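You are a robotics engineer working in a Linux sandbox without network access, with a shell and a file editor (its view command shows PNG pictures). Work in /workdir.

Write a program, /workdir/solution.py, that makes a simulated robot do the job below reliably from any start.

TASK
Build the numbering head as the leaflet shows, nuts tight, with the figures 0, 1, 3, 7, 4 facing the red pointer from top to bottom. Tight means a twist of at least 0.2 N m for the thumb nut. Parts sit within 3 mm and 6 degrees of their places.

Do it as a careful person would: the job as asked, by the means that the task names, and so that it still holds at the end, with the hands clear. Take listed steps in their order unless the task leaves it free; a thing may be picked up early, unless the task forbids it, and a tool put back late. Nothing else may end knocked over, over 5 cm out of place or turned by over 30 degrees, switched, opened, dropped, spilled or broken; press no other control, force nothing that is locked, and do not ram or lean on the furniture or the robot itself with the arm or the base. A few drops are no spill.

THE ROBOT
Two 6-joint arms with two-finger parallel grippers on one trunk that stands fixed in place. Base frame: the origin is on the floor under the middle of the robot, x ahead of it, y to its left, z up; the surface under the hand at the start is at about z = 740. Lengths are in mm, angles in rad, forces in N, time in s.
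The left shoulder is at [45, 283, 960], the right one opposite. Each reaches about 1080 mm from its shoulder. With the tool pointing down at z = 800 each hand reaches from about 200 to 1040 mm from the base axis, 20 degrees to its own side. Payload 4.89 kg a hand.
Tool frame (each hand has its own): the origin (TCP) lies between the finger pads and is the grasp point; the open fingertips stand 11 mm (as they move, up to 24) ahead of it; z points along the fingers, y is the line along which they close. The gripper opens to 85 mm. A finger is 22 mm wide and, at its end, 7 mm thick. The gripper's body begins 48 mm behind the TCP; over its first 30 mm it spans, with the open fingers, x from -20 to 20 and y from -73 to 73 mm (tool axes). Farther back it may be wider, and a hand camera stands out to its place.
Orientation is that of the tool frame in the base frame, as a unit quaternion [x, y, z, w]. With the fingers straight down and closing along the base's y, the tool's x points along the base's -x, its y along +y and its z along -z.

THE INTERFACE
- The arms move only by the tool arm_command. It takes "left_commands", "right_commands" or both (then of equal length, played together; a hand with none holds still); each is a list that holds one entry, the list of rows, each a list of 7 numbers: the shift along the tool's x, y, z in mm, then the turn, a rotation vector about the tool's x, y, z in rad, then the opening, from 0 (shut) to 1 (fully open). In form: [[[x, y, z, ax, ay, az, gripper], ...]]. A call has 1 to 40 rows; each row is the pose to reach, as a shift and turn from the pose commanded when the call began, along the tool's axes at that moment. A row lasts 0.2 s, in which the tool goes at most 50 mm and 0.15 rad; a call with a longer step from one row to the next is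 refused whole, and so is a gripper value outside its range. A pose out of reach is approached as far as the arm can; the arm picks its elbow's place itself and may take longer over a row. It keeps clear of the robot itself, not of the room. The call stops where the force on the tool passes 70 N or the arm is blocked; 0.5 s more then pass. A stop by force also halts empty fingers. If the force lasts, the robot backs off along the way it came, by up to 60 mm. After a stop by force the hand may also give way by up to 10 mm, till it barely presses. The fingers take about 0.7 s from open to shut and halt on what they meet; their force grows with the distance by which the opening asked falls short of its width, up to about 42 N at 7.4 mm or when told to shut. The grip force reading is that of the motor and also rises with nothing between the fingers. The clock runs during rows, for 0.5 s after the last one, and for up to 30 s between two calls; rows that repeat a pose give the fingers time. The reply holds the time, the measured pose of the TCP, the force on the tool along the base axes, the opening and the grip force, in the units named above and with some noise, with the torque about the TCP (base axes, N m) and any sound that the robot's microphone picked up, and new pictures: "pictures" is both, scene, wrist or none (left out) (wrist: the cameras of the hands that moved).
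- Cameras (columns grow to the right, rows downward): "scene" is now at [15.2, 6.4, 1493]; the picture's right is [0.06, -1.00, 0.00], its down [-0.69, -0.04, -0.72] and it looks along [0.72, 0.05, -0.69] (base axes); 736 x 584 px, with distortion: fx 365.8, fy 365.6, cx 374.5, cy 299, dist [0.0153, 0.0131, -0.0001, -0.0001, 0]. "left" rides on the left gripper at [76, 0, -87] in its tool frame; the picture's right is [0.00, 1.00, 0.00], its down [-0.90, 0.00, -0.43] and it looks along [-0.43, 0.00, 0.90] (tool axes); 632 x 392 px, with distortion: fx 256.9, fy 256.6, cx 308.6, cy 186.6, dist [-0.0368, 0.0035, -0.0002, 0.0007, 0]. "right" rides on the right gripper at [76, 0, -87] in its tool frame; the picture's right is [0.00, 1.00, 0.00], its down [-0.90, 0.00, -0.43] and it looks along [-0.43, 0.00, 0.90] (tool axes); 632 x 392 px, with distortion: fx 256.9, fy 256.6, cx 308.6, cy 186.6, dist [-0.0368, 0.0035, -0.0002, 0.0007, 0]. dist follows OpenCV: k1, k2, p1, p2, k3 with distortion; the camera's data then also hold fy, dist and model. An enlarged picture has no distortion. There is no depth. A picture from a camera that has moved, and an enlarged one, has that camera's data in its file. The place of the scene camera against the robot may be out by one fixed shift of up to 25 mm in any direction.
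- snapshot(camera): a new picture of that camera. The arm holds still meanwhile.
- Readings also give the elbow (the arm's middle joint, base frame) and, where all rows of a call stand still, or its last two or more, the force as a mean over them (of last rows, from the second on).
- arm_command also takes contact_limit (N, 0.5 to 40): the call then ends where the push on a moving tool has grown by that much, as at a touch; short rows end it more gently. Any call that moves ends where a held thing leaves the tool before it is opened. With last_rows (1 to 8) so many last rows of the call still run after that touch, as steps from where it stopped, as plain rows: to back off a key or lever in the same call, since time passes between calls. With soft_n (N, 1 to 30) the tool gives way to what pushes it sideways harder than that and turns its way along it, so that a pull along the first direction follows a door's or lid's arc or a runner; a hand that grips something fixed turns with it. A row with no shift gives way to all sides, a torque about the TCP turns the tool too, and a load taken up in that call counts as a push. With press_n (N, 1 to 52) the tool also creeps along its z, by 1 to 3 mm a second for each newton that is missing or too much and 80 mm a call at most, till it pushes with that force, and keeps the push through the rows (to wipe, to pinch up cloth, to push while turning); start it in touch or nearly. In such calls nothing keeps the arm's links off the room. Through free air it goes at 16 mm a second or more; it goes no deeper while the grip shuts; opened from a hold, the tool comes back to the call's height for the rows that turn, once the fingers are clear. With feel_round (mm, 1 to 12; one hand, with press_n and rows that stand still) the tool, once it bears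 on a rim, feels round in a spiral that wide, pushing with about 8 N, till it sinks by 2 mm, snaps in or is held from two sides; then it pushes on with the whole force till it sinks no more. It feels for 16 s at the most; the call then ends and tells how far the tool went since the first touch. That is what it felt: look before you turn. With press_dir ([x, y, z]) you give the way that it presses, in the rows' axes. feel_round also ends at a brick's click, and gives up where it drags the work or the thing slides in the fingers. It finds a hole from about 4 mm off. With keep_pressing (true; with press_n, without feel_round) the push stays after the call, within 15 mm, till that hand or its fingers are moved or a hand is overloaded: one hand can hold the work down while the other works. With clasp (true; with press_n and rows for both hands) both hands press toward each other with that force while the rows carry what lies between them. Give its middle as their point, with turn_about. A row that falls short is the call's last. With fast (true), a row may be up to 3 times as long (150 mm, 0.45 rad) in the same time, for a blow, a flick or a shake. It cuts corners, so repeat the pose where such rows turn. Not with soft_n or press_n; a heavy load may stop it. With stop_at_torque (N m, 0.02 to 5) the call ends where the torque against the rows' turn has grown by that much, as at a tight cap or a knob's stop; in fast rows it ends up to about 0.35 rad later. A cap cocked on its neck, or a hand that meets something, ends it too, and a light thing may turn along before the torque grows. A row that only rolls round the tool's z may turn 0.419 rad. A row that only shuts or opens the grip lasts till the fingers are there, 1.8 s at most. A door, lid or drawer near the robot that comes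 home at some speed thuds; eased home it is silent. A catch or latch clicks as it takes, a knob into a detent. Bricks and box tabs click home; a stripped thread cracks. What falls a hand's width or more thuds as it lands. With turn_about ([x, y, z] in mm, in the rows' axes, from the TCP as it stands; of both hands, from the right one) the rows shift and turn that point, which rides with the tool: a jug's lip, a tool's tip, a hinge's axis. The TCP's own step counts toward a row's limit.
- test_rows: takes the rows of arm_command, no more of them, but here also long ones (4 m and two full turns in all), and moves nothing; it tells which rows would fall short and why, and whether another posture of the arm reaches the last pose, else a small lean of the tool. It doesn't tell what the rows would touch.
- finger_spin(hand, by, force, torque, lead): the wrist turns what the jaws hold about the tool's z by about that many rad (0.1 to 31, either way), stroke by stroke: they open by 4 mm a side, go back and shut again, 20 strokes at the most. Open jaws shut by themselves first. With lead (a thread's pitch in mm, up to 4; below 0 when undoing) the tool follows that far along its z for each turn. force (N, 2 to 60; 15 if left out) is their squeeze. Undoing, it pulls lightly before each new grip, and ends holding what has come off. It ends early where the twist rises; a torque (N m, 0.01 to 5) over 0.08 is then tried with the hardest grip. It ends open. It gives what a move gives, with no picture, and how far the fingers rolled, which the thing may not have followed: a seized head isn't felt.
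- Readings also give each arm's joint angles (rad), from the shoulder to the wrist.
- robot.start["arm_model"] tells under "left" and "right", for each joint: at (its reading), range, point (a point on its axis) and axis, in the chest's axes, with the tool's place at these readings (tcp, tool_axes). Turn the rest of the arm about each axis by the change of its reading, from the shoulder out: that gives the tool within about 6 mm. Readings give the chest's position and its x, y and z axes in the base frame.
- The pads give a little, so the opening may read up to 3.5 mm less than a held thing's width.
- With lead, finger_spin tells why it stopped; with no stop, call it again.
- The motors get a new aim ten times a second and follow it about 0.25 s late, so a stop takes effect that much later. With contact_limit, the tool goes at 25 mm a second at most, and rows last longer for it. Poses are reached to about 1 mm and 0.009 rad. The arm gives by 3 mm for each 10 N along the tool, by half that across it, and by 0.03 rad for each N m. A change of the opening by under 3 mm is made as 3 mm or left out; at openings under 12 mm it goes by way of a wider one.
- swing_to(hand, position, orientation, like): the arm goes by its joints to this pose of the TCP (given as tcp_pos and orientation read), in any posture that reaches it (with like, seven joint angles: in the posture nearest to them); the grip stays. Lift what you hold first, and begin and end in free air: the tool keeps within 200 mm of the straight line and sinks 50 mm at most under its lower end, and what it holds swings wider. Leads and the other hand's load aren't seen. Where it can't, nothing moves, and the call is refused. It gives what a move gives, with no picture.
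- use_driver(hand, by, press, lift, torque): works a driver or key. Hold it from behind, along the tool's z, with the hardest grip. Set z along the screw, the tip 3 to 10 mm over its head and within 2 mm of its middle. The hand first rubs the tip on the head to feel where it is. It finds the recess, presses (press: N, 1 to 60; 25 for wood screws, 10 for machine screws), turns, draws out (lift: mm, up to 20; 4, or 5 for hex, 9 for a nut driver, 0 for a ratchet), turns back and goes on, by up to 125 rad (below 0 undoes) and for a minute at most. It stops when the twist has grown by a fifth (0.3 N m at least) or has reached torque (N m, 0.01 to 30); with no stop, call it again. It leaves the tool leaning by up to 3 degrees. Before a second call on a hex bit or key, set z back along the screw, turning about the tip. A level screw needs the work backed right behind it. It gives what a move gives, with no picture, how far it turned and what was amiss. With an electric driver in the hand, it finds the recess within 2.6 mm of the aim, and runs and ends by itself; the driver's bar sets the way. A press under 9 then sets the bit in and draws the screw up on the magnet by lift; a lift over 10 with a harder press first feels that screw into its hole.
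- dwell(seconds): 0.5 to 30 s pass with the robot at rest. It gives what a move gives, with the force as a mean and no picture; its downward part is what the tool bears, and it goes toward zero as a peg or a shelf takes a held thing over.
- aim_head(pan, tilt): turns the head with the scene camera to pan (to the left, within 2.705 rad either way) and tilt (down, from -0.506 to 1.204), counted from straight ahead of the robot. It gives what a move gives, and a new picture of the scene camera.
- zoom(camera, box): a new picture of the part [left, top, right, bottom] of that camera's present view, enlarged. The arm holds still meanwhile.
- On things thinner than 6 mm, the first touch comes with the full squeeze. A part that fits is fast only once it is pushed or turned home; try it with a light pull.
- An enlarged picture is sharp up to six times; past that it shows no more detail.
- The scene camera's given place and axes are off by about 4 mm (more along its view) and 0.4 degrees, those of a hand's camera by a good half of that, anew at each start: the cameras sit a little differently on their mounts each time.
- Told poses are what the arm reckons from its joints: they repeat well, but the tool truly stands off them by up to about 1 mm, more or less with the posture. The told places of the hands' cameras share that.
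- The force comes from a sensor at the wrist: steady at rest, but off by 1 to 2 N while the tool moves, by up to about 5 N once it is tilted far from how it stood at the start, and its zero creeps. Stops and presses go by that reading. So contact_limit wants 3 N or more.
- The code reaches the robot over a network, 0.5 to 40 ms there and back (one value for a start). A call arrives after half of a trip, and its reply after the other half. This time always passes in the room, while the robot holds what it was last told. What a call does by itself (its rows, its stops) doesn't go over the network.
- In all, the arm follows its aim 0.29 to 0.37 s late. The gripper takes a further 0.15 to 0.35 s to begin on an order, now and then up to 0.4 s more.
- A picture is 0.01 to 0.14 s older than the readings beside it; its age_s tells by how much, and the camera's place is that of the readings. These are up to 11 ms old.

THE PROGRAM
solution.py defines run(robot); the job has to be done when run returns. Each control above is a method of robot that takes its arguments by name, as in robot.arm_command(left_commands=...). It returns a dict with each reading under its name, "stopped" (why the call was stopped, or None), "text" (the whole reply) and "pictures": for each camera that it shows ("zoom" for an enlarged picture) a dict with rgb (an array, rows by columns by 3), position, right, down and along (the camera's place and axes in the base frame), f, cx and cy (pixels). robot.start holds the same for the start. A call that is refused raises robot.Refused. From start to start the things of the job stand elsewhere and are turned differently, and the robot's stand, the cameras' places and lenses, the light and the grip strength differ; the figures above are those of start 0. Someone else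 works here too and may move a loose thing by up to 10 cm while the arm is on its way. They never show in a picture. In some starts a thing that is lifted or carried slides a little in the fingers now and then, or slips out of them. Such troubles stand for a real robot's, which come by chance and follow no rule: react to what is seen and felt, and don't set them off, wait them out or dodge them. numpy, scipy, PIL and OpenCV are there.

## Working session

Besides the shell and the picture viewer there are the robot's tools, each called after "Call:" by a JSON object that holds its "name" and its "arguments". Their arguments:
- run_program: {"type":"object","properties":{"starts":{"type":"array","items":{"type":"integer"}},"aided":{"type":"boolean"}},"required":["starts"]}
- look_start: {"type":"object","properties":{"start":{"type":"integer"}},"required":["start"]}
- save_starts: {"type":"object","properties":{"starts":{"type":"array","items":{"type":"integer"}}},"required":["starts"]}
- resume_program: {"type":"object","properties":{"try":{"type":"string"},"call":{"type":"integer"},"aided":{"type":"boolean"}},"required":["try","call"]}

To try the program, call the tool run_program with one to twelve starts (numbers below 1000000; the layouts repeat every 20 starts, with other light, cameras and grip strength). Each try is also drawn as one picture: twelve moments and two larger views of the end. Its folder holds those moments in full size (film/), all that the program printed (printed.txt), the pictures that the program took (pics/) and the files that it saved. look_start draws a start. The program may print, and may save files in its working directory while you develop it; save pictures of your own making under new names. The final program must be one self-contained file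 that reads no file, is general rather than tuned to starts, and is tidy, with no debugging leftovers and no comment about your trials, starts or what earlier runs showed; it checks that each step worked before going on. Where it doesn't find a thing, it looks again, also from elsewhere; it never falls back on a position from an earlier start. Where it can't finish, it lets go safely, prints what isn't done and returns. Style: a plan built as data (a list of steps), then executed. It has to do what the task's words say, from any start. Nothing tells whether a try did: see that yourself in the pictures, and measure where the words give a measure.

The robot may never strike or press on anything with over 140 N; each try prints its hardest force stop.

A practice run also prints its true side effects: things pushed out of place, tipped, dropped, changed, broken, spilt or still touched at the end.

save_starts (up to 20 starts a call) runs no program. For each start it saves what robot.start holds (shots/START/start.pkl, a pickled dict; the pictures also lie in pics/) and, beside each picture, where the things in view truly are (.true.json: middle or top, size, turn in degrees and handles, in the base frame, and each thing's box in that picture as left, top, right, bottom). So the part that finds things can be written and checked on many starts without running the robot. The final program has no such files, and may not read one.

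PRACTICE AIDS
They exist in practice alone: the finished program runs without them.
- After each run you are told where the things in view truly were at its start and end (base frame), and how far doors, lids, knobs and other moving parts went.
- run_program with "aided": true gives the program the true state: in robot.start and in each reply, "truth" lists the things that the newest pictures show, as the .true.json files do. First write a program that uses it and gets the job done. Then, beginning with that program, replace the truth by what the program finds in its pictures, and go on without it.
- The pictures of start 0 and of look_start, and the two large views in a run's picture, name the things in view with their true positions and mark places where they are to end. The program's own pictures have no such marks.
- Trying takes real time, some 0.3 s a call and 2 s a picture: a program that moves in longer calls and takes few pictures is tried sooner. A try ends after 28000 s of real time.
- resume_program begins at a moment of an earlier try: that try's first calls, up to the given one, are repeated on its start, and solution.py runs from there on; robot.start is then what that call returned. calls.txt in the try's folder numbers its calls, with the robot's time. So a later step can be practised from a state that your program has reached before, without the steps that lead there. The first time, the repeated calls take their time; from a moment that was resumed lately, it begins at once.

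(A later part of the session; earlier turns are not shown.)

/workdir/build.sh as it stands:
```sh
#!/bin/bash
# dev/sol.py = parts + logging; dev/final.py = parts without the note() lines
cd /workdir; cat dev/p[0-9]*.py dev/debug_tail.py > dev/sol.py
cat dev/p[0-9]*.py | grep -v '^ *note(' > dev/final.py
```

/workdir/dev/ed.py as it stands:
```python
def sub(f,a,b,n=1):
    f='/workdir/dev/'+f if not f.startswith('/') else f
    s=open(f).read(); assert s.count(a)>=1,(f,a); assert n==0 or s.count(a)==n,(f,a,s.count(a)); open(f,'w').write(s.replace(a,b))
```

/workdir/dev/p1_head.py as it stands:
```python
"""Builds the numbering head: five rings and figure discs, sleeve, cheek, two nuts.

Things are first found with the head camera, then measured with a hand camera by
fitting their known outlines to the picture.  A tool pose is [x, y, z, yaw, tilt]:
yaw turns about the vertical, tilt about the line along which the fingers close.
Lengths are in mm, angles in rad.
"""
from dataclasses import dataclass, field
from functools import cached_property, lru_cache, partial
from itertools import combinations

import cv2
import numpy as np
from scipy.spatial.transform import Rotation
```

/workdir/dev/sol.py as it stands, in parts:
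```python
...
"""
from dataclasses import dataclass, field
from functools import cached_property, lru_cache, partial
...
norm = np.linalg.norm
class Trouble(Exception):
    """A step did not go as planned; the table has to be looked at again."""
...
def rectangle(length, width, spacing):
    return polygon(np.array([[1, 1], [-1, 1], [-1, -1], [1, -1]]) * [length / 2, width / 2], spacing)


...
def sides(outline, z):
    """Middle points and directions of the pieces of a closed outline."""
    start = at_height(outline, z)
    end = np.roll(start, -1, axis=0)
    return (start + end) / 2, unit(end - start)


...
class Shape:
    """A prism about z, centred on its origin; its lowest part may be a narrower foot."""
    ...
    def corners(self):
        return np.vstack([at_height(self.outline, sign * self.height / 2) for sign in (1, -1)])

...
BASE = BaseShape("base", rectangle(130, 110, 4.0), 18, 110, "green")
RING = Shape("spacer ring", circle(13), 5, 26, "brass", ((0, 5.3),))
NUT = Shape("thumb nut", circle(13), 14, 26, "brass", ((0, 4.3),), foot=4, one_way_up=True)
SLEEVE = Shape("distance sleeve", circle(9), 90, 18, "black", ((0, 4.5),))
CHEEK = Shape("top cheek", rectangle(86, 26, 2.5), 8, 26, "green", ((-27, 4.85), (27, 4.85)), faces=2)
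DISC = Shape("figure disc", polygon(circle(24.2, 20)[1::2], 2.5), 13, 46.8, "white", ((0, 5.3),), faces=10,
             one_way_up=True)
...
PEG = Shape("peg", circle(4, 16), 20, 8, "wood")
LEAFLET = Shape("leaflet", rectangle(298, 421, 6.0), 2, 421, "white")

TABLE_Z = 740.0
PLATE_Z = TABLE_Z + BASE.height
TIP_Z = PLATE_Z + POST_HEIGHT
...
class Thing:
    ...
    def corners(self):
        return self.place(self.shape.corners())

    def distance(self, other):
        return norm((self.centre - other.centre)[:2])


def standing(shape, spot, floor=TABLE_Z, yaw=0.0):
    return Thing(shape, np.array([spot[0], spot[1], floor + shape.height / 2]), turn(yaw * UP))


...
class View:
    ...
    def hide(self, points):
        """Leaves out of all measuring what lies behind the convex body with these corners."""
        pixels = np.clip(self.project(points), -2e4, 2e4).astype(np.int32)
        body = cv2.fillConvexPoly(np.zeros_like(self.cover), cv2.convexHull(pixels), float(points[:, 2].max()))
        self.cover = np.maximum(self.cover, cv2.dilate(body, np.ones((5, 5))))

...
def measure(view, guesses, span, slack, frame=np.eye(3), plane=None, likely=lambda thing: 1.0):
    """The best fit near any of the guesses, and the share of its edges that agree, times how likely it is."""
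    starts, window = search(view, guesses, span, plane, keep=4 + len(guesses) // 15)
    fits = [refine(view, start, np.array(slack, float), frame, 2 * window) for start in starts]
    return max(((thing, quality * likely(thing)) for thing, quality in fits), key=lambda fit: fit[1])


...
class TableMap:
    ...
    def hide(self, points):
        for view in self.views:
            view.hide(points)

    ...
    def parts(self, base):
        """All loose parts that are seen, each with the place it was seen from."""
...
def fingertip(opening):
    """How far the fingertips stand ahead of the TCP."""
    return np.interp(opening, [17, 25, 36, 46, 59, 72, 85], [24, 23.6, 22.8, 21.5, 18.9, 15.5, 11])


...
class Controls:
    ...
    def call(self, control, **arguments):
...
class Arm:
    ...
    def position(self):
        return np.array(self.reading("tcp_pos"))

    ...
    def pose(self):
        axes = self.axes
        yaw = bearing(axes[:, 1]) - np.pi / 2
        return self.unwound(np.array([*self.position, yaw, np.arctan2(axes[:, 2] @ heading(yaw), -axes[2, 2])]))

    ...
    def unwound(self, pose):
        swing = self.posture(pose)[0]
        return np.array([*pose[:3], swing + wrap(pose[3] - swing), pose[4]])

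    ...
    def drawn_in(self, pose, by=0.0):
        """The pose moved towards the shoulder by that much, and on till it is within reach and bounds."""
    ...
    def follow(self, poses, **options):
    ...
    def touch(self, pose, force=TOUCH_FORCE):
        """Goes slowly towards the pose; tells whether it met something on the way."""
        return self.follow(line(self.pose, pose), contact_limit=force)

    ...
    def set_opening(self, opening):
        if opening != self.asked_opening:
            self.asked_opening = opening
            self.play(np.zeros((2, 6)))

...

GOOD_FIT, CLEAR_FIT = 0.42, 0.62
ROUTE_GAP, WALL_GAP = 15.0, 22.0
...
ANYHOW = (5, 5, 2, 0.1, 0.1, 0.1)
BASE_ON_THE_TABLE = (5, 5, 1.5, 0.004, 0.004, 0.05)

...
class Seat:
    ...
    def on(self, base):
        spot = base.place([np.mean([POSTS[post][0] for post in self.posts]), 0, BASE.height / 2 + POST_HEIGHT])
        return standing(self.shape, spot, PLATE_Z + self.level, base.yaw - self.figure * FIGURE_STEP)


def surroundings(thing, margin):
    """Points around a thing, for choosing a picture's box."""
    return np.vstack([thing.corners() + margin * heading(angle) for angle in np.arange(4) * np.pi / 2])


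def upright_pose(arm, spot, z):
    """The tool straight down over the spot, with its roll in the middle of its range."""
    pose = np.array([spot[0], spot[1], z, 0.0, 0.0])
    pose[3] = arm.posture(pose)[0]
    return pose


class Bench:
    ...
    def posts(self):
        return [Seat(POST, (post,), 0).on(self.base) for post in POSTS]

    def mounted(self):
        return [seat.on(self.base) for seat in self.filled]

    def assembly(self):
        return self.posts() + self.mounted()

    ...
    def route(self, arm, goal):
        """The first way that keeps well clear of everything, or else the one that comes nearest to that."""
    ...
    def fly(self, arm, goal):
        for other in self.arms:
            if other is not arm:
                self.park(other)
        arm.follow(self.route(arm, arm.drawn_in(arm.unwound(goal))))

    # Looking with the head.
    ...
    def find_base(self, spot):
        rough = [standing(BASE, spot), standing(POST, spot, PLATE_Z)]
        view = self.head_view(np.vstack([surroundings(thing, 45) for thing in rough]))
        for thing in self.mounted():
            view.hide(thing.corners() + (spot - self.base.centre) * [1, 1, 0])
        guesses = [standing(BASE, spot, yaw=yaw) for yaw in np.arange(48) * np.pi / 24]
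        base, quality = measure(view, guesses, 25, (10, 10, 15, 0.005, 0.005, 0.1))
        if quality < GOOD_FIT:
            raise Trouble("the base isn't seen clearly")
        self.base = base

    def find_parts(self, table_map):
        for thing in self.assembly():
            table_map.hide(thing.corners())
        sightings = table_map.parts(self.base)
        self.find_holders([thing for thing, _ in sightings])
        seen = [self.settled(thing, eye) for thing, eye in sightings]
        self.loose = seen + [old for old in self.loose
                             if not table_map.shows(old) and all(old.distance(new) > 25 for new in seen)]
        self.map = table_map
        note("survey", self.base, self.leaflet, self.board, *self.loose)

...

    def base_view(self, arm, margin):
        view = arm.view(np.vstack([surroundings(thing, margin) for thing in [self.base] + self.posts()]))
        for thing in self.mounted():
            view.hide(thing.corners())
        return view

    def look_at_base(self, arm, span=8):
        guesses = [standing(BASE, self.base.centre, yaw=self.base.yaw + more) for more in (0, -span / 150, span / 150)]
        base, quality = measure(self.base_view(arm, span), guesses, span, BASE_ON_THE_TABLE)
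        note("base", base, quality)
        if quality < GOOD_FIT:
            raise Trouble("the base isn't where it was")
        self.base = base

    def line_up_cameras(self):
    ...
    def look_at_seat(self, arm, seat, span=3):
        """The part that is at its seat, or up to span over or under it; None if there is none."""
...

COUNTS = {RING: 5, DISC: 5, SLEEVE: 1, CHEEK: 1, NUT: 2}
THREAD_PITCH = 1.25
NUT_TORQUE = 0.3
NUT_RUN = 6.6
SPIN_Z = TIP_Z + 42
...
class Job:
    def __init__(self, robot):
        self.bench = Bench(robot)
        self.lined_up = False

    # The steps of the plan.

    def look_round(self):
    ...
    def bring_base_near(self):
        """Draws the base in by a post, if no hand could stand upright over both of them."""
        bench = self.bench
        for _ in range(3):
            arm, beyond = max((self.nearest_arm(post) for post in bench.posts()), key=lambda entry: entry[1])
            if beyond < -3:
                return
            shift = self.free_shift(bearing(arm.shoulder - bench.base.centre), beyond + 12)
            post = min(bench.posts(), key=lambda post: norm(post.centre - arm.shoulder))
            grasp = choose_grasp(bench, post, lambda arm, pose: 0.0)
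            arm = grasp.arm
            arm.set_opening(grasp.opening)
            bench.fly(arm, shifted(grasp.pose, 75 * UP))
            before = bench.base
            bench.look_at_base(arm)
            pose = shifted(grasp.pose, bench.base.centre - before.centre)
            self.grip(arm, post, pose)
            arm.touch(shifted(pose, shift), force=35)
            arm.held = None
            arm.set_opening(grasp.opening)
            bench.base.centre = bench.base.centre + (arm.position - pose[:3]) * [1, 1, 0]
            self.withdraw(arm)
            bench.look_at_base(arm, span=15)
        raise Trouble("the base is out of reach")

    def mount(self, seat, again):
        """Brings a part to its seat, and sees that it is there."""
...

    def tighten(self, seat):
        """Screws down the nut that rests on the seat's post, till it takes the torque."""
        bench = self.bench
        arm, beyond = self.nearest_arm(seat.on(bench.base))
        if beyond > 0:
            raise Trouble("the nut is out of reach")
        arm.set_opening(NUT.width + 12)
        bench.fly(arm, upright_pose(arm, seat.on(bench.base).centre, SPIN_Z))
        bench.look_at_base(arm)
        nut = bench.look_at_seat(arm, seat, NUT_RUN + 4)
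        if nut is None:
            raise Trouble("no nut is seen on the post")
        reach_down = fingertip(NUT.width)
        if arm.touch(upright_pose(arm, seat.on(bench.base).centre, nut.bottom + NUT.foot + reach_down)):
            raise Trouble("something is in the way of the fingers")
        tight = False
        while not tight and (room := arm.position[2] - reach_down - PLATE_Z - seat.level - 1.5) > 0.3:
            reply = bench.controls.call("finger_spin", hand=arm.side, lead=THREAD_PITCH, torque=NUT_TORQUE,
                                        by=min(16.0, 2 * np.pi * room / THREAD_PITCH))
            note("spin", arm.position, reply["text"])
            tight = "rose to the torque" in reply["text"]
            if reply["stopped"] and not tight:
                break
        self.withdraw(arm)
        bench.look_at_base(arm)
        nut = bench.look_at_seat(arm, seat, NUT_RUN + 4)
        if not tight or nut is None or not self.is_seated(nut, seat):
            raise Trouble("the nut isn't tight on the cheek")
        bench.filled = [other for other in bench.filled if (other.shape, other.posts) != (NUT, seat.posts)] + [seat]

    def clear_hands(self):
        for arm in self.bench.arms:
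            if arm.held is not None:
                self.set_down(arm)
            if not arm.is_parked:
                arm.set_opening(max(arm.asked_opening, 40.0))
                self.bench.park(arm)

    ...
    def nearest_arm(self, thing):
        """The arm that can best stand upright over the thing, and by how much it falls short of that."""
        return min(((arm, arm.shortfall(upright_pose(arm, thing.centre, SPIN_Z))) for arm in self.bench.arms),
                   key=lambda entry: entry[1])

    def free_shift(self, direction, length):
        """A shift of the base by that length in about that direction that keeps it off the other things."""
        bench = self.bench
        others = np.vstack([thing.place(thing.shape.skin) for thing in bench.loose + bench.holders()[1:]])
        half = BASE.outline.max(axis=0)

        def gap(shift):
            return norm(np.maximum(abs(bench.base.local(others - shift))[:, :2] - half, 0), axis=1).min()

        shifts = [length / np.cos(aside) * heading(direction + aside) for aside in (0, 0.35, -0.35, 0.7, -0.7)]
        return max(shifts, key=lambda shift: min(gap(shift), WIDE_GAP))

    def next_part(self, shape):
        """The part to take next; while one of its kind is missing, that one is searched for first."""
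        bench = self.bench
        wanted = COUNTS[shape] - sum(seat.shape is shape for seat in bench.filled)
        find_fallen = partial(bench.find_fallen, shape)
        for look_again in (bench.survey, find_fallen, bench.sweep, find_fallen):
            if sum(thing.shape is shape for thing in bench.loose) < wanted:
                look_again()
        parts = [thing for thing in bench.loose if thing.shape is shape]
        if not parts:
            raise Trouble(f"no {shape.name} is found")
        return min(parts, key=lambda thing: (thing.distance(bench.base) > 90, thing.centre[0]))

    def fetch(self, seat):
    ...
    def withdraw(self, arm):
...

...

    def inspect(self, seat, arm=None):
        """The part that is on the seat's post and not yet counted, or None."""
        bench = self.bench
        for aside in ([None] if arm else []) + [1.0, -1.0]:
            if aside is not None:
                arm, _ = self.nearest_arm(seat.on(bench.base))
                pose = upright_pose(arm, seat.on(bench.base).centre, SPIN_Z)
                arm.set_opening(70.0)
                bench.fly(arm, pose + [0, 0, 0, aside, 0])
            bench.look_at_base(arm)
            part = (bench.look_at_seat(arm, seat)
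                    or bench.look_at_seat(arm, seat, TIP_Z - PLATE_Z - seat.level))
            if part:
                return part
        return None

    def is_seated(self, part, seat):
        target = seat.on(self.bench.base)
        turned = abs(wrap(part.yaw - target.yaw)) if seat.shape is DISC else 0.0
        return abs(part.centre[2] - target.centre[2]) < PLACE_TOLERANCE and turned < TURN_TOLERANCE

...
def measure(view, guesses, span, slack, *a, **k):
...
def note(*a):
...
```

```bash
cd /workdir; python3 - <<'EOF'
import sys; sys.path.insert(0,'dev')
from ed import sub
sub('p9_job.py',"COUNTS = {RING: 5, DISC: 5, SLEEVE: 1, CHEEK: 1, NUT: 2}\n","")
sub('p3_shapes.py','''LEAFLET = Shape("leaflet", rectangle(298, 421, 6.0), 2, 421, "white")
''','''LEAFLET = Shape("leaflet", rectangle(298, 421, 6.0), 2, 421, "white")
COUNTS = {RING: 5, DISC: 5, SLEEVE: 1, CHEEK: 1, NUT: 2}
''')
f='p7_bench.py'
sub(f,"GOOD_FIT, CLEAR_FIT = 0.42, 0.62","FAIR_FIT, GOOD_FIT, CLEAR_FIT = 0.33, 0.42, 0.62")
sub(f,"BASE_ON_THE_TABLE = (5, 5, 1.5, 0.004, 0.004, 0.05)","BASE_ON_THE_TABLE = (5, 5, 0.5, 0.003, 0.003, 0.05)")
sub(f,'''    def assembly(self):''','''    def to_mount(self, shape):
        return COUNTS[shape] - sum(seat.shape is shape for seat in self.filled)

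    def assembly(self):''')
sub(f,'''        sightings = table_map.parts(self.base)
''','''        sightings = [(thing, eye) for thing, eye in table_map.parts(self.base) if self.to_mount(thing.shape)]
''')
sub(f,'''    def base_view(self, arm, margin):
        view = arm.view(np.vstack([surroundings(thing, margin) for thing in [self.base] + self.posts()]))
        for thing in self.mounted():
            view.hide(thing.corners())
        return view

    def look_at_base(self, arm, span=8):
        guesses = [standing(BASE, self.base.centre, yaw=self.base.yaw + more) for more in (0, -span / 150, span / 150)]
        base, quality = measure(self.base_view(arm, span), guesses, span, BASE_ON_THE_TABLE)
        note("base", base, quality)
        if quality < GOOD_FIT:
            raise Trouble("the base isn't where it was")
        self.base = base
''','''    def base_view(self, arm, margin, seats=()):
        view = arm.view(np.vstack([surroundings(thing, margin) for thing in [self.base] + self.posts()]))
        for seat in (*self.filled, *seats):
            view.hide(seat.on(self.base).corners())
        return view

    def sees_base(self, arm, span=8, seats=()):
        """Measures the base anew, if it is near where it was; a part may be at each of the seats."""
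        guesses = [standing(BASE, self.base.centre, yaw=self.base.yaw + more) for more in (0, -span / 150, span / 150)]
        base, quality = measure(self.base_view(arm, span, seats), guesses, span, BASE_ON_THE_TABLE,
                                likely=lambda base: np.exp(-((base.centre - guesses[0].centre)[2] / 4) ** 2))
        note("base", base, quality)
        if quality > GOOD_FIT:
            self.base = base
        return quality > GOOD_FIT

    def look_at_base(self, arm, span=8):
        if not self.sees_base(arm, span):
            raise Trouble("the base isn't where it was")
''')
sub(f,'''        if quality < GOOD_FIT:
            raise Trouble(f"the {expected.shape.name} isn't seen in the fingers")''','''        if quality < FAIR_FIT:
            raise Trouble(f"the {expected.shape.name} isn't seen in the fingers")''')
f='p9_job.py'
s=open('dev/'+f).read()
a=s.index("    def tighten(self, seat):"); b=s.index("    def clear_hands(self):")
s=s[:a]+'''    def tighten(self, seat):
        """Screws down the nut that rests on the seat's post, till it takes the torque."""
        bench, resting = self.bench, replace(seat, level=seat.level + NUT_RUN)
        nut = self.inspect(seat, self.stand_over(seat))
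        if nut is None:
            bench.filled = [other for other in bench.filled if other != resting]
            self.mount(resting, again=False)
            nut = resting.on(bench.base)
        arm, reach_down = self.stand_over(seat), fingertip(NUT.width)
        if arm.touch(upright_pose(arm, seat.on(bench.base).centre, nut.bottom + NUT.foot + 1.5 + reach_down)):
            raise Trouble("something is in the way of the fingers")
        tight = False
        while not tight and (room := arm.position[2] - reach_down - PLATE_Z - seat.level - 1.5) > 0.3:
            reply = bench.controls.call("finger_spin", hand=arm.side, lead=THREAD_PITCH, torque=NUT_TORQUE,
                                        by=min(16.0, 2 * np.pi * room / THREAD_PITCH))
            note("spin", arm.position, reply["text"])
            tight = "rose to the torque" in reply["text"]
            if reply["stopped"] and not tight:
                break
        self.withdraw(arm)
        nut = self.inspect(seat, arm)
        if not tight or nut is None or not self.is_seated(nut, seat):
            raise Trouble("the nut isn't tight on the cheek")
        bench.filled = [other for other in bench.filled if other != resting] + [seat]

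'''+s[b:]
a=s.index("    def inspect(self, seat, arm=None):"); b=s.index("    def is_seated(self")
s=s[:a]+'''    def inspect(self, seat, arm=None):
        """The part that is on the seat's post, at or over the seat, or None; looks from up to four sides."""
        bench, empty = self.bench, 0
        for aside in ([None] if arm else []) + [1.0, -1.0, 2.2]:
            if aside is not None:
                arm = self.stand_over(seat, aside, opening=70.0)
            if bench.sees_base(arm, seats=[seat]):
                part = bench.look_at_seat(arm, seat) or bench.look_at_seat(arm, seat, TIP_Z - PLATE_Z - seat.level)
                empty += aside is not None
                if part or empty == 2:
                    return part
        raise Trouble("the base isn't where it was")

'''+s[b:]
open('dev/'+f,'w').write(s)
sub(f,'''    def free_shift(self''','''    def stand_over(self, seat, aside=0.0, opening=NUT.width + 12):
        """Brings the nearer hand upright over the seat, turned aside by that much; returns its arm."""
        spot = seat.on(self.bench.base)
        arm, _ = self.nearest_arm(spot)
        arm.set_opening(opening)
        self.bench.fly(arm, upright_pose(arm, spot.centre, SPIN_Z) + [0, 0, 0, aside, 0])
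        return arm

    def free_shift(self''')
sub(f,'''        bench, resting = self.bench, replace(seat, level=seat.level + NUT_RUN)
''','''        bench, resting = self.bench, replace(seat, level=seat.level + NUT_RUN)
        self.bring_base_near()
''')
sub(f,'''        wanted = COUNTS[shape] - sum(seat.shape is shape for seat in bench.filled)
''','')
sub(f,"for thing in bench.loose) < wanted:","for thing in bench.loose) < bench.to_mount(shape):")
sub(f,'''        return min(parts, key=lambda thing: (thing.distance(bench.base) > 90, thing.centre[0]))
''','''        self.tried.append(min(parts, key=lambda thing: (sum(thing.distance(other) < 12 for other in self.tried),
                                                        thing.distance(bench.base) > 90, thing.centre[0])))
        return self.tried[-1]
''')
sub(f,'''        self.lined_up = False

''','''        self.lined_up = False
        self.tried = []

''')
sub('p1_head.py',"import dataclass, field","import dataclass, field, replace")
sub('p7_bench.py','''        arm.follow(self.route(arm, arm.drawn_in(arm.unwound(goal))))
''','''        goal = arm.drawn_in(arm.unwound(goal))
        if norm(goal[:3] - arm.position) > 2 or norm(goal[3:] - arm.pose[3:]) > 0.02:
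            arm.follow(self.route(arm, goal))
''')
EOF
./build.sh; cp dev/sol.py solution.py; python3 -c "import solution"; grep -n "NUT_RUN" dev/p9_job.py
```

```text
5:NUT_RUN = 6.6
68:        bench, resting = self.bench, replace(seat, level=seat.level + NUT_RUN)
335:        plan.append(Step(f"put on the {post} nut", "mount", Seat(NUT, (post,), level + NUT_RUN)))
```

```bash
cd /workdir; python3 - <<'EOF'
import sys; sys.path.insert(0,'dev')
from ed import sub
f='p9_job.py'
sub(f,'''        self.bring_base_near()
''','''        if self.nearest_arm(seat.on(bench.base))[1] > 0:
            raise Trouble("the nut is out of reach")
''')
sub(f,"if beyond < -3:","if beyond < -4:")
EOF
./build.sh; cp dev/sol.py solution.py; python3 -c "import solution"
cat > dev/mon.sh <<'EOF'
#!/bin/bash
while true; do echo "$(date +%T) $(free -m | awk 'NR==2{print $3,$7}') $(ps -eo rss,comm | awk '/python/{printf "%d ",$1/1024}')"; sleep 30; done >> /tmp/mon.txt
EOF
chmod +x dev/mon.sh; nohup dev/mon.sh >/dev/null 2>&1 &
sleep 1; cat /tmp/mon.txt; cat /sys/fs/cgroup/memory.max /sys/fs/cgroup/memory.events 2>/dev/null
```

```text
05:44:35 392 3591 22 
```

Call:
{"name": "run_program", "arguments": {"starts": [64,58,45,83,48,54]}}

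```text
start 64: the program ran to its end; ended at 881 s after 318 calls; force stops 0; side effects: none; picture: runs/017_start64/film.png
truly, at the start (base frame, mm): numbering head base middle [790.0, -7.0, 805.0], turned 110.0 degrees; spacer ring middle [787.0, -244.0, 758.0], turned -89.0 degrees; figure disc middle [747.0, 494.0, 746.0], turned -117.0 degrees; spacer ring middle [847.0, -243.0, 758.0], turned -89.0 degrees; figure disc middle [761.0, 338.0, 746.0], turned -179.0 degrees; spacer ring middle [907.0, -242.0, 758.0], turned -89.0 degrees; figure disc middle [718.0, 219.0, 746.0], turned -121.0 degrees; spacer ring middle [967.0, -242.0, 758.0], turned -89.0 degrees; figure disc middle [892.0, 511.0, 746.0], turned -24.0 degrees; spacer ring middle [1027.0, -241.0, 758.0], turned -89.0 degrees; figure disc middle [805.0, 262.0, 746.0], turned -135.0 degrees; distance sleeve middle [813.0, -142.0, 795.0], turned -75.0 degrees; top cheek middle [938.0, -335.0, 744.0], turned -62.0 degrees; thumb nut middle [915.0, -117.0, 747.0], turned -91.0 degrees; thumb nut middle [805.0, -342.0, 747.0], turned -10.0 degrees; peg stand middle [813.0, -142.0, 755.0], turned -75.0 degrees
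truly, at the end (base frame, mm): numbering head base middle [790.0, -8.0, 805.0], turned 110.0 degrees; spacer ring middle [802.0, -3.0, 760.0], turned -89.0 degrees; figure disc middle [803.0, -3.0, 787.0], turned -143.0 degrees; spacer ring middle [803.0, -3.0, 778.0], turned -88.0 degrees; figure disc middle [803.0, -3.0, 805.0], turned 2.0 degrees; spacer ring middle [802.0, -3.0, 796.0], turned -87.0 degrees; figure disc middle [803.0, -3.0, 769.0], turned -34.0 degrees; figure disc middle [803.0, -3.0, 841.0], turned 110.0 degrees; figure disc middle [803.0, -3.0, 823.0], turned 74.0 degrees; distance sleeve middle [752.0, -21.0, 803.0], turned -65.0 degrees; top cheek middle [777.0, -12.0, 851.0], turned -70.0 degrees; thumb nut middle [803.0, -3.0, 862.0], turned -142.0 degrees; thumb nut middle [752.0, -21.0, 863.0], turned -24.0 degrees
The numbering head is built and both nuts are tight.

start 58: the program ran to its end; ended at 614 s after 339 calls; force stops 0; side effects: none; picture: runs/017_start58/film.png
truly, at the start (base frame, mm): numbering head base middle [782.0, -159.0, 805.0], turned -86.0 degrees; spacer ring middle [703.0, -295.0, 758.0], turned -91.0 degrees; figure disc middle [867.0, 142.0, 746.0], turned 47.0 degrees; spacer ring middle [763.0, -297.0, 758.0], turned -91.0 degrees; figure disc middle [893.0, -30.0, 746.0], turned -74.0 degrees; spacer ring middle [823.0, -298.0, 758.0], turned -91.0 degrees; figure disc middle [768.0, 325.0, 746.0], turned -133.0 degrees; spacer ring middle [883.0, -300.0, 758.0], turned -91.0 degrees; figure disc middle [851.0, 236.0, 746.0], turned -101.0 degrees; spacer ring middle [943.0, -301.0, 758.0], turned -91.0 degrees; figure disc middle [1068.0, 299.0, 746.0], turned -109.0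 degrees; distance sleeve middle [933.0, -196.0, 795.0], turned -78.0 degrees; top cheek middle [927.0, -127.0, 744.0], turned 104.0 degrees; thumb nut middle [911.0, -465.0, 747.0], turned 114.0 degrees; thumb nut middle [709.0, -466.0, 747.0], turned 180.0 degrees; spacer board middle [823.0, -298.0, 748.0], turned -91.0 degrees
truly, at the end (base frame, mm): numbering head base middle [782.0, -159.0, 805.0], turned -86.0 degrees; spacer ring middle [768.0, -160.0, 760.0], turned -92.0 degrees; figure disc middle [768.0, -160.0, 805.0], turned 168.0 degrees; spacer ring middle [768.0, -161.0, 778.0], turned -92.0 degrees; figure disc middle [769.0, -160.0, 823.0], turned -122.0 degrees; spacer ring middle [768.0, -160.0, 796.0], turned -77.0 degrees; figure disc middle [769.0, -160.0, 769.0], turned 130.0 degrees; spacer ring middle [769.0, -160.0, 814.0], turned -91.0 degrees; figure disc middle [768.0, -160.0, 787.0], turned 22.0 degrees; figure disc middle [769.0, -160.0, 841.0], turned -86.0 degrees; distance sleeve middle [822.0, -157.0, 803.0], turned -63.0 degrees; top cheek middle [927.0, -127.0, 744.0], turned 104.0 degrees; thumb nut middle [911.0, -465.0, 747.0], turned 114.0 degrees; thumb nut middle [709.0, -466.0, 747.0], turned 180.0 degrees
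put on the disc with figure 7: the figure disc isn't where it was
put on the top cheek: no way to grip the top cheek
put on the top cheek: the base isn't where it was
put on the top cheek: no way to grip the top cheek
put on the top cheek: the base isn't where it was
put on the top cheek: the base isn't where it was
put on the top cheek: the base isn't where it was
put on the top cheek: no way to grip the top cheek
Not done: put on the top cheek; put on the rear nut; tighten the rear nut; put on the front nut; tighten the front nut

start 45: the program ran to its end; ended at 952 s after 366 calls; force stops 0; side effects: none; picture: runs/017_start45/film.png
truly, at the start (base frame, mm): numbering head base middle [748.0, -114.0, 805.0], turned 4.0 degrees; spacer ring middle [687.0, -371.0, 758.0], turned -83.0 degrees; figure disc middle [873.0, -101.0, 746.0], turned -17.0 degrees; spacer ring middle [747.0, -364.0, 758.0], turned -83.0 degrees; figure disc middle [879.0, -8.0, 746.0], turned -95.0 degrees; spacer ring middle [807.0, -358.0, 758.0], turned -83.0 degrees; figure disc middle [808.0, 69.0, 746.0], turned -65.0 degrees; spacer ring middle [866.0, -351.0, 758.0], turned -83.0 degrees; figure disc middle [881.0, 208.0, 746.0], turned -77.0 degrees; spacer ring middle [926.0, -344.0, 758.0], turned -83.0 degrees; figure disc middle [740.0, 242.0, 746.0], turned -46.0 degrees; distance sleeve middle [828.0, -260.0, 795.0], turned -99.0 degrees; top cheek middle [692.0, -242.0, 744.0], turned 143.0 degrees; thumb nut middle [870.0, -528.0, 747.0], turned -100.0 degrees; thumb nut middle [1018.0, -323.0, 747.0], turned -125.0 degrees; spacer board middle [807.0, -358.0, 748.0], turned -83.0 degrees
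truly, at the end (base frame, mm): numbering head base middle [747.0, -114.0, 805.0], turned 4.0 degrees; spacer ring middle [749.0, -128.0, 760.0], turned -147.0 degrees; figure disc middle [749.0, -129.0, 805.0], turned -104.0 degrees; spacer ring middle [748.0, -128.0, 778.0], turned -151.0 degrees; figure disc middle [749.0, -128.0, 823.0], turned -32.0 degrees; spacer ring middle [748.0, -128.0, 796.0], turned -38.0 degrees; figure disc middle [749.0, -128.0, 787.0], turned 113.0 degrees; spacer ring middle [748.0, -129.0, 814.0], turned -39.0 degrees; figure disc middle [748.0, -128.0, 841.0], turned 5.0 degrees; figure disc middle [748.0, -128.0, 769.0], turned -140.0 degrees; distance sleeve middle [744.0, -75.0, 803.0], turned -113.0 degrees; top cheek middle [747.0, -102.0, 851.0], turned -175.0 degrees; thumb nut middle [744.0, -74.0, 863.0], turned 173.0 degrees; thumb nut middle [748.0, -128.0, 862.0], turned -13.0 degrees
put on the rear nut: the thumb nut slipped out of the fingers
put on the front nut: the thumb nut slipped out of the fingers
The numbering head is built and both nuts are tight.

start 83: the program ran to its end; ended at 941 s after 345 calls; force stops 0; side effects: none; picture: runs/017_start83/film.png
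truly, at the start (base frame, mm): numbering head base middle [900.0, 110.0, 805.0], turned 93.0 degrees; spacer ring middle [776.0, -177.0, 758.0], turned -112.0 degrees; figure disc middle [856.0, -49.0, 746.0], turned -83.0 degrees; spacer ring middle [832.0, -199.0, 758.0], turned -112.0 degrees; figure disc middle [831.0, 489.0, 746.0], turned 41.0 degrees; spacer ring middle [887.0, -221.0, 758.0], turned -112.0 degrees; figure disc middle [855.0, 243.0, 746.0], turned 35.0 degrees; spacer ring middle [943.0, -244.0, 758.0], turned -112.0 degrees; figure disc middle [868.0, 378.0, 746.0], turned 100.0 degrees; spacer ring middle [999.0, -266.0, 758.0], turned -112.0 degrees; figure disc middle [984.0, 448.0, 746.0], turned -87.0 degrees; distance sleeve middle [949.0, -85.0, 795.0], turned -98.0 degrees; top cheek middle [717.0, 88.0, 744.0], turned -151.0 degrees; thumb nut middle [828.0, -359.0, 747.0], turned -147.0 degrees; thumb nut middle [764.0, -102.0, 747.0], turned -109.0 degrees; spacer board middle [887.0, -221.0, 748.0], turned -112.0 degrees
truly, at the end (base frame, mm): numbering head base middle [880.0, 116.0, 805.0], turned 87.0 degrees; spacer ring middle [894.0, 115.0, 760.0], turned -110.0 degrees; figure disc middle [895.0, 115.0, 805.0], turned -21.0 degrees; spacer ring middle [894.0, 115.0, 778.0], turned -105.0 degrees; figure disc middle [894.0, 115.0, 769.0], turned -55.0 degrees; spacer ring middle [894.0, 115.0, 796.0], turned -87.0 degrees; figure disc middle [894.0, 115.0, 787.0], turned -165.0 degrees; spacer ring middle [894.0, 115.0, 814.0], turned -87.0 degrees; figure disc middle [894.0, 115.0, 823.0], turned 51.0 degrees; spacer ring middle [894.0, 115.0, 832.0], turned -115.0 degrees; figure disc middle [895.0, 115.0,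 841.0], turned 87.0 degrees; distance sleeve middle [840.0, 118.0, 803.0], turned -101.0 degrees; top cheek middle [868.0, 116.0, 851.0], turned -93.0 degrees; thumb nut middle [894.0, 115.0, 862.0], turned -169.0 degrees; thumb nut middle [840.0, 118.0, 863.0], turned -117.0 degrees
The numbering head is built and both nuts are tight.

start 48: the program ran to its end; ended at 893 s after 332 calls; force stops 0; side effects: none; picture: runs/017_start48/film.png
truly, at the start (base frame, mm): numbering head base middle [807.0, 50.0, 805.0], turned -79.0 degrees; spacer ring middle [791.0, -223.0, 758.0], turned -87.0 degrees; figure disc middle [715.0, 316.0, 746.0], turned -132.0 degrees; spacer ring middle [851.0, -220.0, 758.0], turned -87.0 degrees; figure disc middle [667.0, 50.0, 746.0], turned 121.0 degrees; spacer ring middle [911.0, -217.0, 758.0], turned -87.0 degrees; figure disc middle [764.0, 191.0, 746.0], turned 160.0 degrees; spacer ring middle [971.0, -213.0, 758.0], turned -87.0 degrees; figure disc middle [772.0, 401.0, 746.0], turned -126.0 degrees; spacer ring middle [1031.0, -210.0, 758.0], turned -87.0 degrees; figure disc middle [630.0, 323.0, 746.0], turned -161.0 degrees; distance sleeve middle [827.0, -108.0, 795.0], turned -70.0 degrees; top cheek middle [668.0, -149.0, 744.0], turned -58.0 degrees; thumb nut middle [725.0, -81.0, 747.0], turned -154.0 degrees; thumb nut middle [718.0, -290.0, 747.0], turned 37.0 degrees
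truly, at the end (base frame, mm): numbering head base middle [807.0, 50.0, 805.0], turned -79.0 degrees; spacer ring middle [793.0, 47.0, 760.0], turned -88.0 degrees; figure disc middle [794.0, 47.0, 805.0], turned 173.0 degrees; spacer ring middle [794.0, 48.0, 778.0], turned -88.0 degrees; figure disc middle [794.0, 47.0, 787.0], turned 30.0 degrees; spacer ring middle [794.0, 48.0, 796.0], turned -87.0 degrees; figure disc middle [794.0, 48.0, 823.0], turned -115.0 degrees; spacer ring middle [794.0, 48.0, 814.0], turned -86.0 degrees; figure disc middle [794.0, 48.0, 841.0], turned -79.0 degrees; spacer ring middle [794.0, 48.0, 832.0], turned -91.0 degrees; figure disc middle [794.0, 48.0, 769.0], turned 138.0 degrees; distance sleeve middle [847.0, 59.0, 803.0], turned -71.0 degrees; top cheek middle [820.0, 53.0, 851.0], turned -78.0 degrees; thumb nut middle [794.0, 48.0, 862.0], turned 126.0 degrees; thumb nut middle [847.0, 58.0, 863.0], turned 20.0 degrees
put on the disc with figure 7: the figure disc isn't where it was
The numbering head is built and both nuts are tight.

start 54: the program ran to its end; ended at 1010 s after 386 calls; force stops 0; side effects: none; picture: runs/017_start54/film.png
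truly, at the start (base frame, mm): numbering head base middle [741.0, 33.0, 805.0], turned 122.0 degrees; spacer ring middle [806.0, -134.0, 758.0], turned -91.0 degrees; figure disc middle [667.0, 213.0, 746.0], turned 42.0 degrees; spacer ring middle [866.0, -135.0, 758.0], turned -91.0 degrees; figure disc middle [698.0, 296.0, 746.0], turned 29.0 degrees; spacer ring middle [926.0, -136.0, 758.0], turned -91.0 degrees; figure disc middle [864.0, 227.0, 746.0], turned -25.0 degrees; spacer ring middle [985.0, -137.0, 758.0], turned -91.0 degrees; figure disc middle [778.0, 249.0, 746.0], turned -171.0 degrees; spacer ring middle [1045.0, -138.0, 758.0], turned -91.0 degrees; figure disc middle [685.0, 599.0, 746.0], turned -45.0 degrees; distance sleeve middle [885.0, -14.0, 795.0], turned -95.0 degrees; top cheek middle [843.0, -282.0, 744.0], turned 21.0 degrees; thumb nut middle [902.0, 64.0, 747.0], turned -23.0 degrees; thumb nut middle [599.0, -59.0, 747.0], turned 4.0 degrees
truly, at the end (base frame, mm): numbering head base middle [741.0, 33.0, 805.0], turned 121.0 degrees; spacer ring middle [753.0, 41.0, 760.0], turned -92.0 degrees; figure disc middle [753.0, 40.0, 769.0], turned -23.0 degrees; figure disc middle [753.0, 40.0, 805.0], turned 14.0 degrees; figure disc middle [753.0, 41.0, 841.0], turned 122.0 degrees; figure disc middle [753.0, 40.0, 823.0], turned 85.0 degrees; figure disc middle [753.0, 40.0, 787.0], turned -133.0 degrees; distance sleeve middle [707.0, 12.0, 803.0], turned -80.0 degrees; top cheek middle [730.0, 27.0, 851.0], turned 122.0 degrees; thumb nut middle [753.0, 40.0, 862.0], turned -100.0 degrees; thumb nut middle [707.0, 12.0, 863.0], turned 20.0 degrees
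tighten the rear nut: the nut isn't tight on the cheek
tighten the rear nut: the nut isn't tight on the cheek
tighten the front nut: the nut isn't tight on the cheek
The numbering head is built and both nuts are tight.
```

```bash
cd /workdir; awk 'NR%6==0' /tmp/mon.txt; grep STEP runs/017_start64/log.txt | tail -1; python3 dev/brief.py runs/017_start58 | tail -2;  python3 dev/brief.py runs/017_start54 runs/017_start45 | grep -E 'nut|tight';  python3 dev/brief.py runs/017_start83 | head -8; awk '$1>=250' runs/017_start58/log.txt | cut -c1-250 | head -40
```

```text
05:47:05 1281 2703 22 15 191 15 187 15 15 187 212 16 190 16 207 
05:50:05 1283 2701 22 15 191 15 187 15 15 199 198 16 190 16 207 
05:53:05 1321 2662 22 15 201 15 202 15 15 199 213 16 200 16 207 
05:56:05 1156 2828 22 15 190 15 202 15 15 212 16 200 16 207 
05:59:05 1168 2816 22 15 190 15 202 15 212 16 200 16 222 
06:02:06 1142 2841 22 15 190 15 202 15 212 16 200 16 195 
06:05:06 1147 2837 22 15 190 15 202 15 212 16 200 16 193 
06:08:06 1104 2880 22 15 190 15 202 15 212 16 200 16 193 
06:11:06 1091 2893 22 15 190 15 202 15 212 16 200 16 193 
06:14:06 348 3636 22 16 
316 t875 STEP take the hands away | 246MB 42s
241 t424 sleeve | 281MB: p.89 p.89 R(-0.1,0.16) g17.2 f1 h.71 d-0.4/-0.1/-0 drop87 FELT7 s.68 z-1.0 
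262 t465 top cheek | 28: <<262 no way to grip the top cheek>> b.25 b.34 b.31 <<276 the base isn't where it was>> s.19 z2.0 s.21 z10.8 s.22 z2.4 s.22 z2.5 <<289 no way to grip the top cheek>> b.25 b.32 b.32 <<301 the base isn't where it was>> b.26 b.37 b.27 <<313 the base isn't where it was>> b.25 b.38 b.29 <<325 the base isn't where it was>> s.18 z1.6 s.20 z10.3 s.23 z1.4 s.23 z10.4 <<338 no way to grip the top cheek>>
259 t470 rear nut | 247: p.83 p.81 R(0.5,0.00) g23.5 f1 h.60 d-0.3/0.2/1 drop-0 s.80 z-0.4 
277 t492 tighten the re: s.45 z2.2 spin16 spin7 spin1 s.83 z1.0 <<290 the nut isn't tight on the cheek>> s.71 z0.3 spin11 s.80 z-1.2 <<306 the nut isn't tight on the cheek>> s.18 z-1.0 s.19 z-1.1 s.83 z-0.8 spin0 s.64 z-1.4 
328 t747 front nut | 27: p.76 p.70 L(-1.1,0.16) g25.5 f-0 h.50 d-0.8/-0.3/2 drop5 FELT-2 s.59 z-0.2 
348 t775 tighten the fr: s.48 z2.9 spin16 spin16 spin5 s.26 z3.1 s.25 z3.1 s.75 z-1.9 <<363 the nut isn't tight on the cheek>> s.20 z0.8 s.18 z2.3 s.75 z-2.0 spin0 s.74 z-2.1 
252 t444 rear nut | 247: p.85 p.78 R(1.3,-0.16) g25.6 f0 <<261 the thumb nut slipped out of the fingers>> s.11 z-0.5 s.12 z-0.4 s.10 z2.4 s.12 z3.8 p.63 p.62 R(-1.0,0.16) g24.0 f-0 h.56 d-0.9/1.6/3 drop5 FELT-2 s.63 z0.9 
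298 t518 tighten the re: s.23 z-1.1 s.77 z6.4 spin16 spin16 spin6 s.78 z-1.2 
309 t696 front nut | 28: p.80 p.76 R(0.8,0.31) g25.2 f-1 <<318 the thumb nut slipped out of the fingers>> s.14 z3.0 s.14 z5.7 s.15 z1.9 s.15 z3.5 p.72 p.72 R(-0.8,0.31) g25.6 f0 h.64 d-0.6/0.4/0 drop5 FELT-1 s.67 z-0.6 
353 t769 tighten the fr: s.23 z-2.5 s.79 z6.0 spin16 spin16 spin6 s.75 z-1.1 
== runs/017_start83

0 t0 find the base : 
25 t52 bring the base:  g8.1 f0 
34 t77 ring under 4 |: p.91 p.90 L(-0.4,0.16) g26.0 f-0 h.77 d-0.4/0.3/0 drop46 s.74 z-0.1 
52 t106 disc with 4 | : p.86 p.90 L(-0.5,0.00) g46.7 f0 h.85 d-0.0/0.3/-0 drop39 s.71 z0.0 y-0.8 
71 t139 ring under 7 |: p.90 p.89 L(-0.4,0.47) g26.0 f1 h.87 d-0.8/0.6/0 drop42 s.77 z-0.4 
89 t168 disc with 7 | : p.88 p.89 L(-0.6,0.00) g46.7 f0 h.78 d0.1/0.2/-0 drop21 s.78 z0.2 y0.0 
250 t443 grip [0.43 0.15 0.27] 17.20 [0.0, 0.1, 1.3]
253 t447 base base[ 781.84 -158.37  748.57] y-175.9 a[ 0.2 -0.1] 0.85
254 t447 held sleeve[ 4.68 -0.14 33.74] y-179.9 a[-8.9  0.1] 0.71 sleeve[ 5.06  0.   33.8 ] y-179.9 a[-8.8 -0. ]
256 t450 over [ -0.33   0.56 117.15]
257 t452 stopped arm_command stopped in row 2 (right hand): the force on the tool changed by as muc
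257 t452 lowered 844.95 [ 0.27  0.06 86.95] [0.6, 0.7, 2.1]
258 t462 felt [ 0.87 -0.34  6.65] None
261 t465 base base[ 782.18 -158.67  748.81] y-175.7 a[ 0.  -0.2] 0.90
262 t465 seat sleeve[ 822.55 -156.33  801.98] y-175.5 a[-0.2 -0.2] 0.68 sleeve[ 822.07 -156.09  803.  ] y-175.7 a[0. 0.]
262 t465 STEP put on the top cheek | 281MB 47s
262 t465 TROUBLE no way to grip the top cheek
268 t471 survey base[ 766.1  -153.86  762.98] y-175.1 a[-0.   0.3] leaflet[1070.81  -40.    872.16] y0.0 a[-50.8   0. ] board[ 823.61 -299.05  744.  ] y-1.0 a[0. 0.] nut[ 708.49 -469.14  747.  ] y-0.5 a[0. 0.] nut[ 914.32 -466.73  747.  ] y-0.0 a[0. 
271 t482 base base[ 774.44 -160.95  749.06] y-176.0 a[0.1 0. ] 0.25
273 t486 base base[ 774.21 -160.26  748.67] y-175.9 a[0.  0.1] 0.34
276 t493 base base[ 775.33 -161.62  748.88] y-175.3 a[-0.   0.1] 0.31
276 t493 TROUBLE the base isn't where it was
281 t498 survey base[ 771.88 -155.32  757.58] y-175.4 a[-0.1 -0.1] leaflet[1070.81  -40.    872.16] y0.0 a[-50.8   0. ] board[ 823.61 -299.05  744.  ] y-1.0 a[0. 0.] nut[ 708.51 -469.14  747.  ] y-0.4 a[0. 0.] nut[ 914.32 -466.73  747.  ] y-0.0 a[0. 
283 t508 base base[ 782.15 -158.44  748.99] y-176.0 a[ 0.1 -0.2] 0.69
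284 t508 seat cheek[ 795.33 -158.01  853.97] y-176.6 a[-0.2 -0.4] 0.19 cheek[ 795.27 -158.04  852.  ] y-176.0 a[0. 0.]
285 t508 seat cheek[ 795.7  -158.73  862.82] y-175.7 a[0.5 0. ] 0.21 cheek[ 795.27 -158.04  852.  ] y-176.0 a[0. 0.]
287 t512 base base[ 782.53 -159.19  748.78] y-175.8 a[-0.2  0. ] 0.79
288 t512 seat cheek[ 795.82 -158.16  854.4 ] y-176.6 a[0.9 0.7] 0.22 cheek[ 795.18 -158.23  852.  ] y-175.8 a[0. 0.]
289 t512 seat cheek[ 795.8  -158.12  854.46] y-176.7 a[0.9 0.5] 0.22 cheek[ 795.18 -158.23  852.  ] y-175.8 a[0. 0.]
289 t512 TROUBLE no way to grip the top cheek
294 t517 survey base[ 766.86 -154.    762.31] y-175.1 a[-0.1  0.3] leaflet[1070.81  -40.    872.16] y0.0 a[-50.8   0. ] board[ 823.61 -299.05  744.  ] y-1.0 a[0. 0.] nut[ 708.48 -469.16  747.  ] y-0.5 a[0. 0.] nut[ 914.37 -466.72  747.  ] y-0.1 a[0. 
296 t527 base base[ 774.95 -161.05  749.21] y-176.6 a[0. 0.] 0.25
298 t531 base base[ 775.78 -160.28  748.46] y-175.8 a[-0.1  0.1] 0.32
301 t538 base base[ 774.5  -161.65  748.79] y-175.6 a[0. 0.] 0.32
301 t538 TROUBLE the base isn't where it was
306 t543 survey base[ 764.28 -153.45  764.57] y-175.3 a[0.1 0.3] leaflet[1070.81  -40.    872.16] y0.0 a[-50.8   0. ] board[ 823.61 -299.05  744.  ] y-1.0 a[0. 0.] nut[ 708.46 -469.17  747.  ] y-0.5 a[0. 0.] nut[ 914.25 -466.73  747.  ] y0.0 a[0. 0.]
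308 t553 base base[ 766.8  -159.8   748.97] y-175.9 a[-0.  -0.1] 0.26
310 t558 base base[ 772.91 -160.5   748.88] y-175.9 a[ 0.  -0.1] 0.37
313 t565 base base[ 757.54 -159.67  748.93] y-175.7 a[0.  0.1] 0.27
313 t565 TROUBLE the base isn't where it was
318 t570 survey base[ 767.57 -154.15  761.67] y-175.0 a[-0.1  0.3] leaflet[1070.81  -40.    872.16] y0.0 a[-50.8   0. ] board[ 823.61 -299.05  744.  ] y-1.0 a[0. 0.] nut[ 708.5  -469.23  747.  ] y-0.5 a[0. 0.] nut[ 914.41 -466.75  747.  ] y-0.1 a[0. 
320 t579 base base[ 775.19 -156.77  748.79] y-175.9 a[-0.  -0.2] 0.25
322 t584 base base[ 776.19 -162.66  749.09] y-175.8 a[-0.   0.1] 0.38
325 t591 base base[ 775.07 -159.86  748.71] y-175.8 a[ 0.  -0.1] 0.29
325 t591 TROUBLE the base isn't where it was
330 t596 survey base[ 772.42 -155.41  757.18] y-175.3 a[-0.1 -0.1] leaflet[1070.81  -40.    872.16] y0.0 a[-50.8   0. ] board[ 823.61 -299.05  744.  ] y-1.0 a[0. 0.] nut[ 708.47 -469.11  747.  ] y-0.5 a[0. 0.] nut[ 914.25 -466.78  747.  ] y-0.0 a[0. 
```

```bash
cd /workdir; grep -E "spin|seat nut|TROUBLE|STEP tighten" runs/017_start54/log.txt | cut -c1-200 | tail -42
```

```text
277 t492 seat nut[707.65  12.5  869.2 ] y30.6 a[0.4 0.1] 0.80 nut[707.32  12.15 869.6 ] y31.6 a[0. 0.]
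277 t492 STEP tighten the rear nut | 247MB 40s
282 t504 seat nut[709.93  11.14 865.17] y32.7 a[-2.6  1.3] 0.45 nut[711.06  10.47 863.  ] y31.6 a[0. 0.]
285 t572 spin [707.1  11.9 882.6] ['fingers rolled: 16.005', 'strokes: 7']
286 t603 spin [707.1  12.2 881.4] ['fingers rolled: 7.906', 'strokes: 4']
287 t626 spin [706.8  11.9 881.2] ['fingers rolled: 1.868', 'strokes: 3']
290 t627 seat nut[707.07  11.63 864.02] y32.4 a[0.4 0. ] 0.83 nut[707.3   12.16 863.  ] y31.3 a[0. 0.]
290 t627 TROUBLE the nut isn't tight on the cheek
300 t645 seat nut[707.91  12.   863.28] y32.2 a[-0.8 -0.1] 0.71 nut[709.46  13.08 863.  ] y31.4 a[0. 0.]
303 t700 stopped finger_spin it turns too hard, or the strokes slip, at about 0.27 N m
303 t700 spin [706.6  12.  883.7] ['fingers rolled: 11.327', 'strokes: 6', 'stopped: it turns too hard, or the strokes slip, at about 0.27 N m']
306 t701 seat nut[706.82  12.17 861.77] y32.3 a[-0.1 -0.1] 0.80 nut[706.88  12.36 863.  ] y31.2 a[0. 0.]
306 t701 TROUBLE the nut isn't tight on the cheek
316 t722 seat nut[708.78  12.46 861.98] y31.1 a[-0.1 -0.7] 0.18 nut[709.25  12.85 863.  ] y31.3 a[0. 0.]
317 t722 seat nut[708.61  12.46 861.93] y31.6 a[ 0.  -0.6] 0.19 nut[709.25  12.85 863.  ] y31.3 a[0. 0.]
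321 t726 seat nut[706.67  12.4  862.16] y31.1 a[0.  0.3] 0.83 nut[706.93  12.55 863.  ] y31.2 a[0. 0.]
325 t746 stopped finger_spin the twist at the wrist rose to the torque asked for
325 t746 spin [706.8  12.1 883.7] ['fingers rolled: 0.314', 'strokes: 2', 'stopped: the twist at the wrist rose to the torque asked for']
328 t747 seat nut[707.28  12.23 861.64] y31.5 a[-0.7  0. ] 0.64 nut[708.07  12.25 863.  ] y31.3 a[0. 0.]
348 t775 seat nut[753.1   39.99 869.35] y32.2 a[-0.1  0.8] 0.59 nut[753.87  39.21 869.6 ] y31.6 a[0. 0.]
348 t775 STEP tighten the front nut | 279MB 58s
351 t778 seat nut[755.21  39.46 865.87] y31.8 a[-2.   1.7] 0.48 nut[755.16  38.33 863.  ] y31.4 a[0. 0.]
353 t846 spin [753.5  40.3 885. ] ['fingers rolled: 16.005', 'strokes: 7']
354 t912 spin [753.5  40.2 882.2] ['fingers rolled: 16.005', 'strokes: 7']
355 t951 stopped finger_spin it turns too hard, or the strokes slip, at about 0.20 N m
355 t951 spin [753.1  40.6 880.5] ['fingers rolled: 5.236', 'strokes: 5', 'stopped: it turns too hard, or the strokes slip, at about 0.20 N m']
358 t953 seat nut[755.95  39.79 866.13] y31.7 a[0.  0.8] 0.26 nut[755.66  38.98 863.  ] y31.3 a[0. 0.]
359 t953 seat nut[755.96  39.75 866.11] y32.1 a[0.  0.6] 0.25 nut[755.66  38.98 863.  ] y31.3 a[0. 0.]
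363 t957 seat nut[753.44  41.12 861.13] y31.4 a[-0.5 -0.2] 0.75 nut[754.31  41.33 863.  ] y31.3 a[0. 0.]
363 t957 TROUBLE the nut isn't tight on the cheek
372 t974 seat nut[756.39  39.14 863.77] y31.5 a[-0.1  0. ] 0.20 nut[755.93  38.42 863.  ] y31.3 a[0. 0.]
373 t974 seat nut[756.41  39.09 865.27] y31.1 a[-0.3  0. ] 0.18 nut[755.93  38.42 863.  ] y31.3 a[0. 0.]
377 t979 seat nut[753.04  40.96 860.97] y31.7 a[-0.3 -0.2] 0.75 nut[753.83  41.15 863.  ] y31.4 a[0. 0.]
381 t1002 stopped finger_spin the twist at the wrist rose to the torque asked for
381 t1002 spin [752.5  40.7 883.2] ['fingers rolled: 0.89', 'strokes: 2', 'stopped: the twist at the wrist rose to the torque asked for']
384 t1004 seat nut[753.37  40.37 860.86] y31.0 a[-0.2 -0.2] 0.74 nut[754.07  40.12 863.  ] y31.4 a[0. 0.]
```

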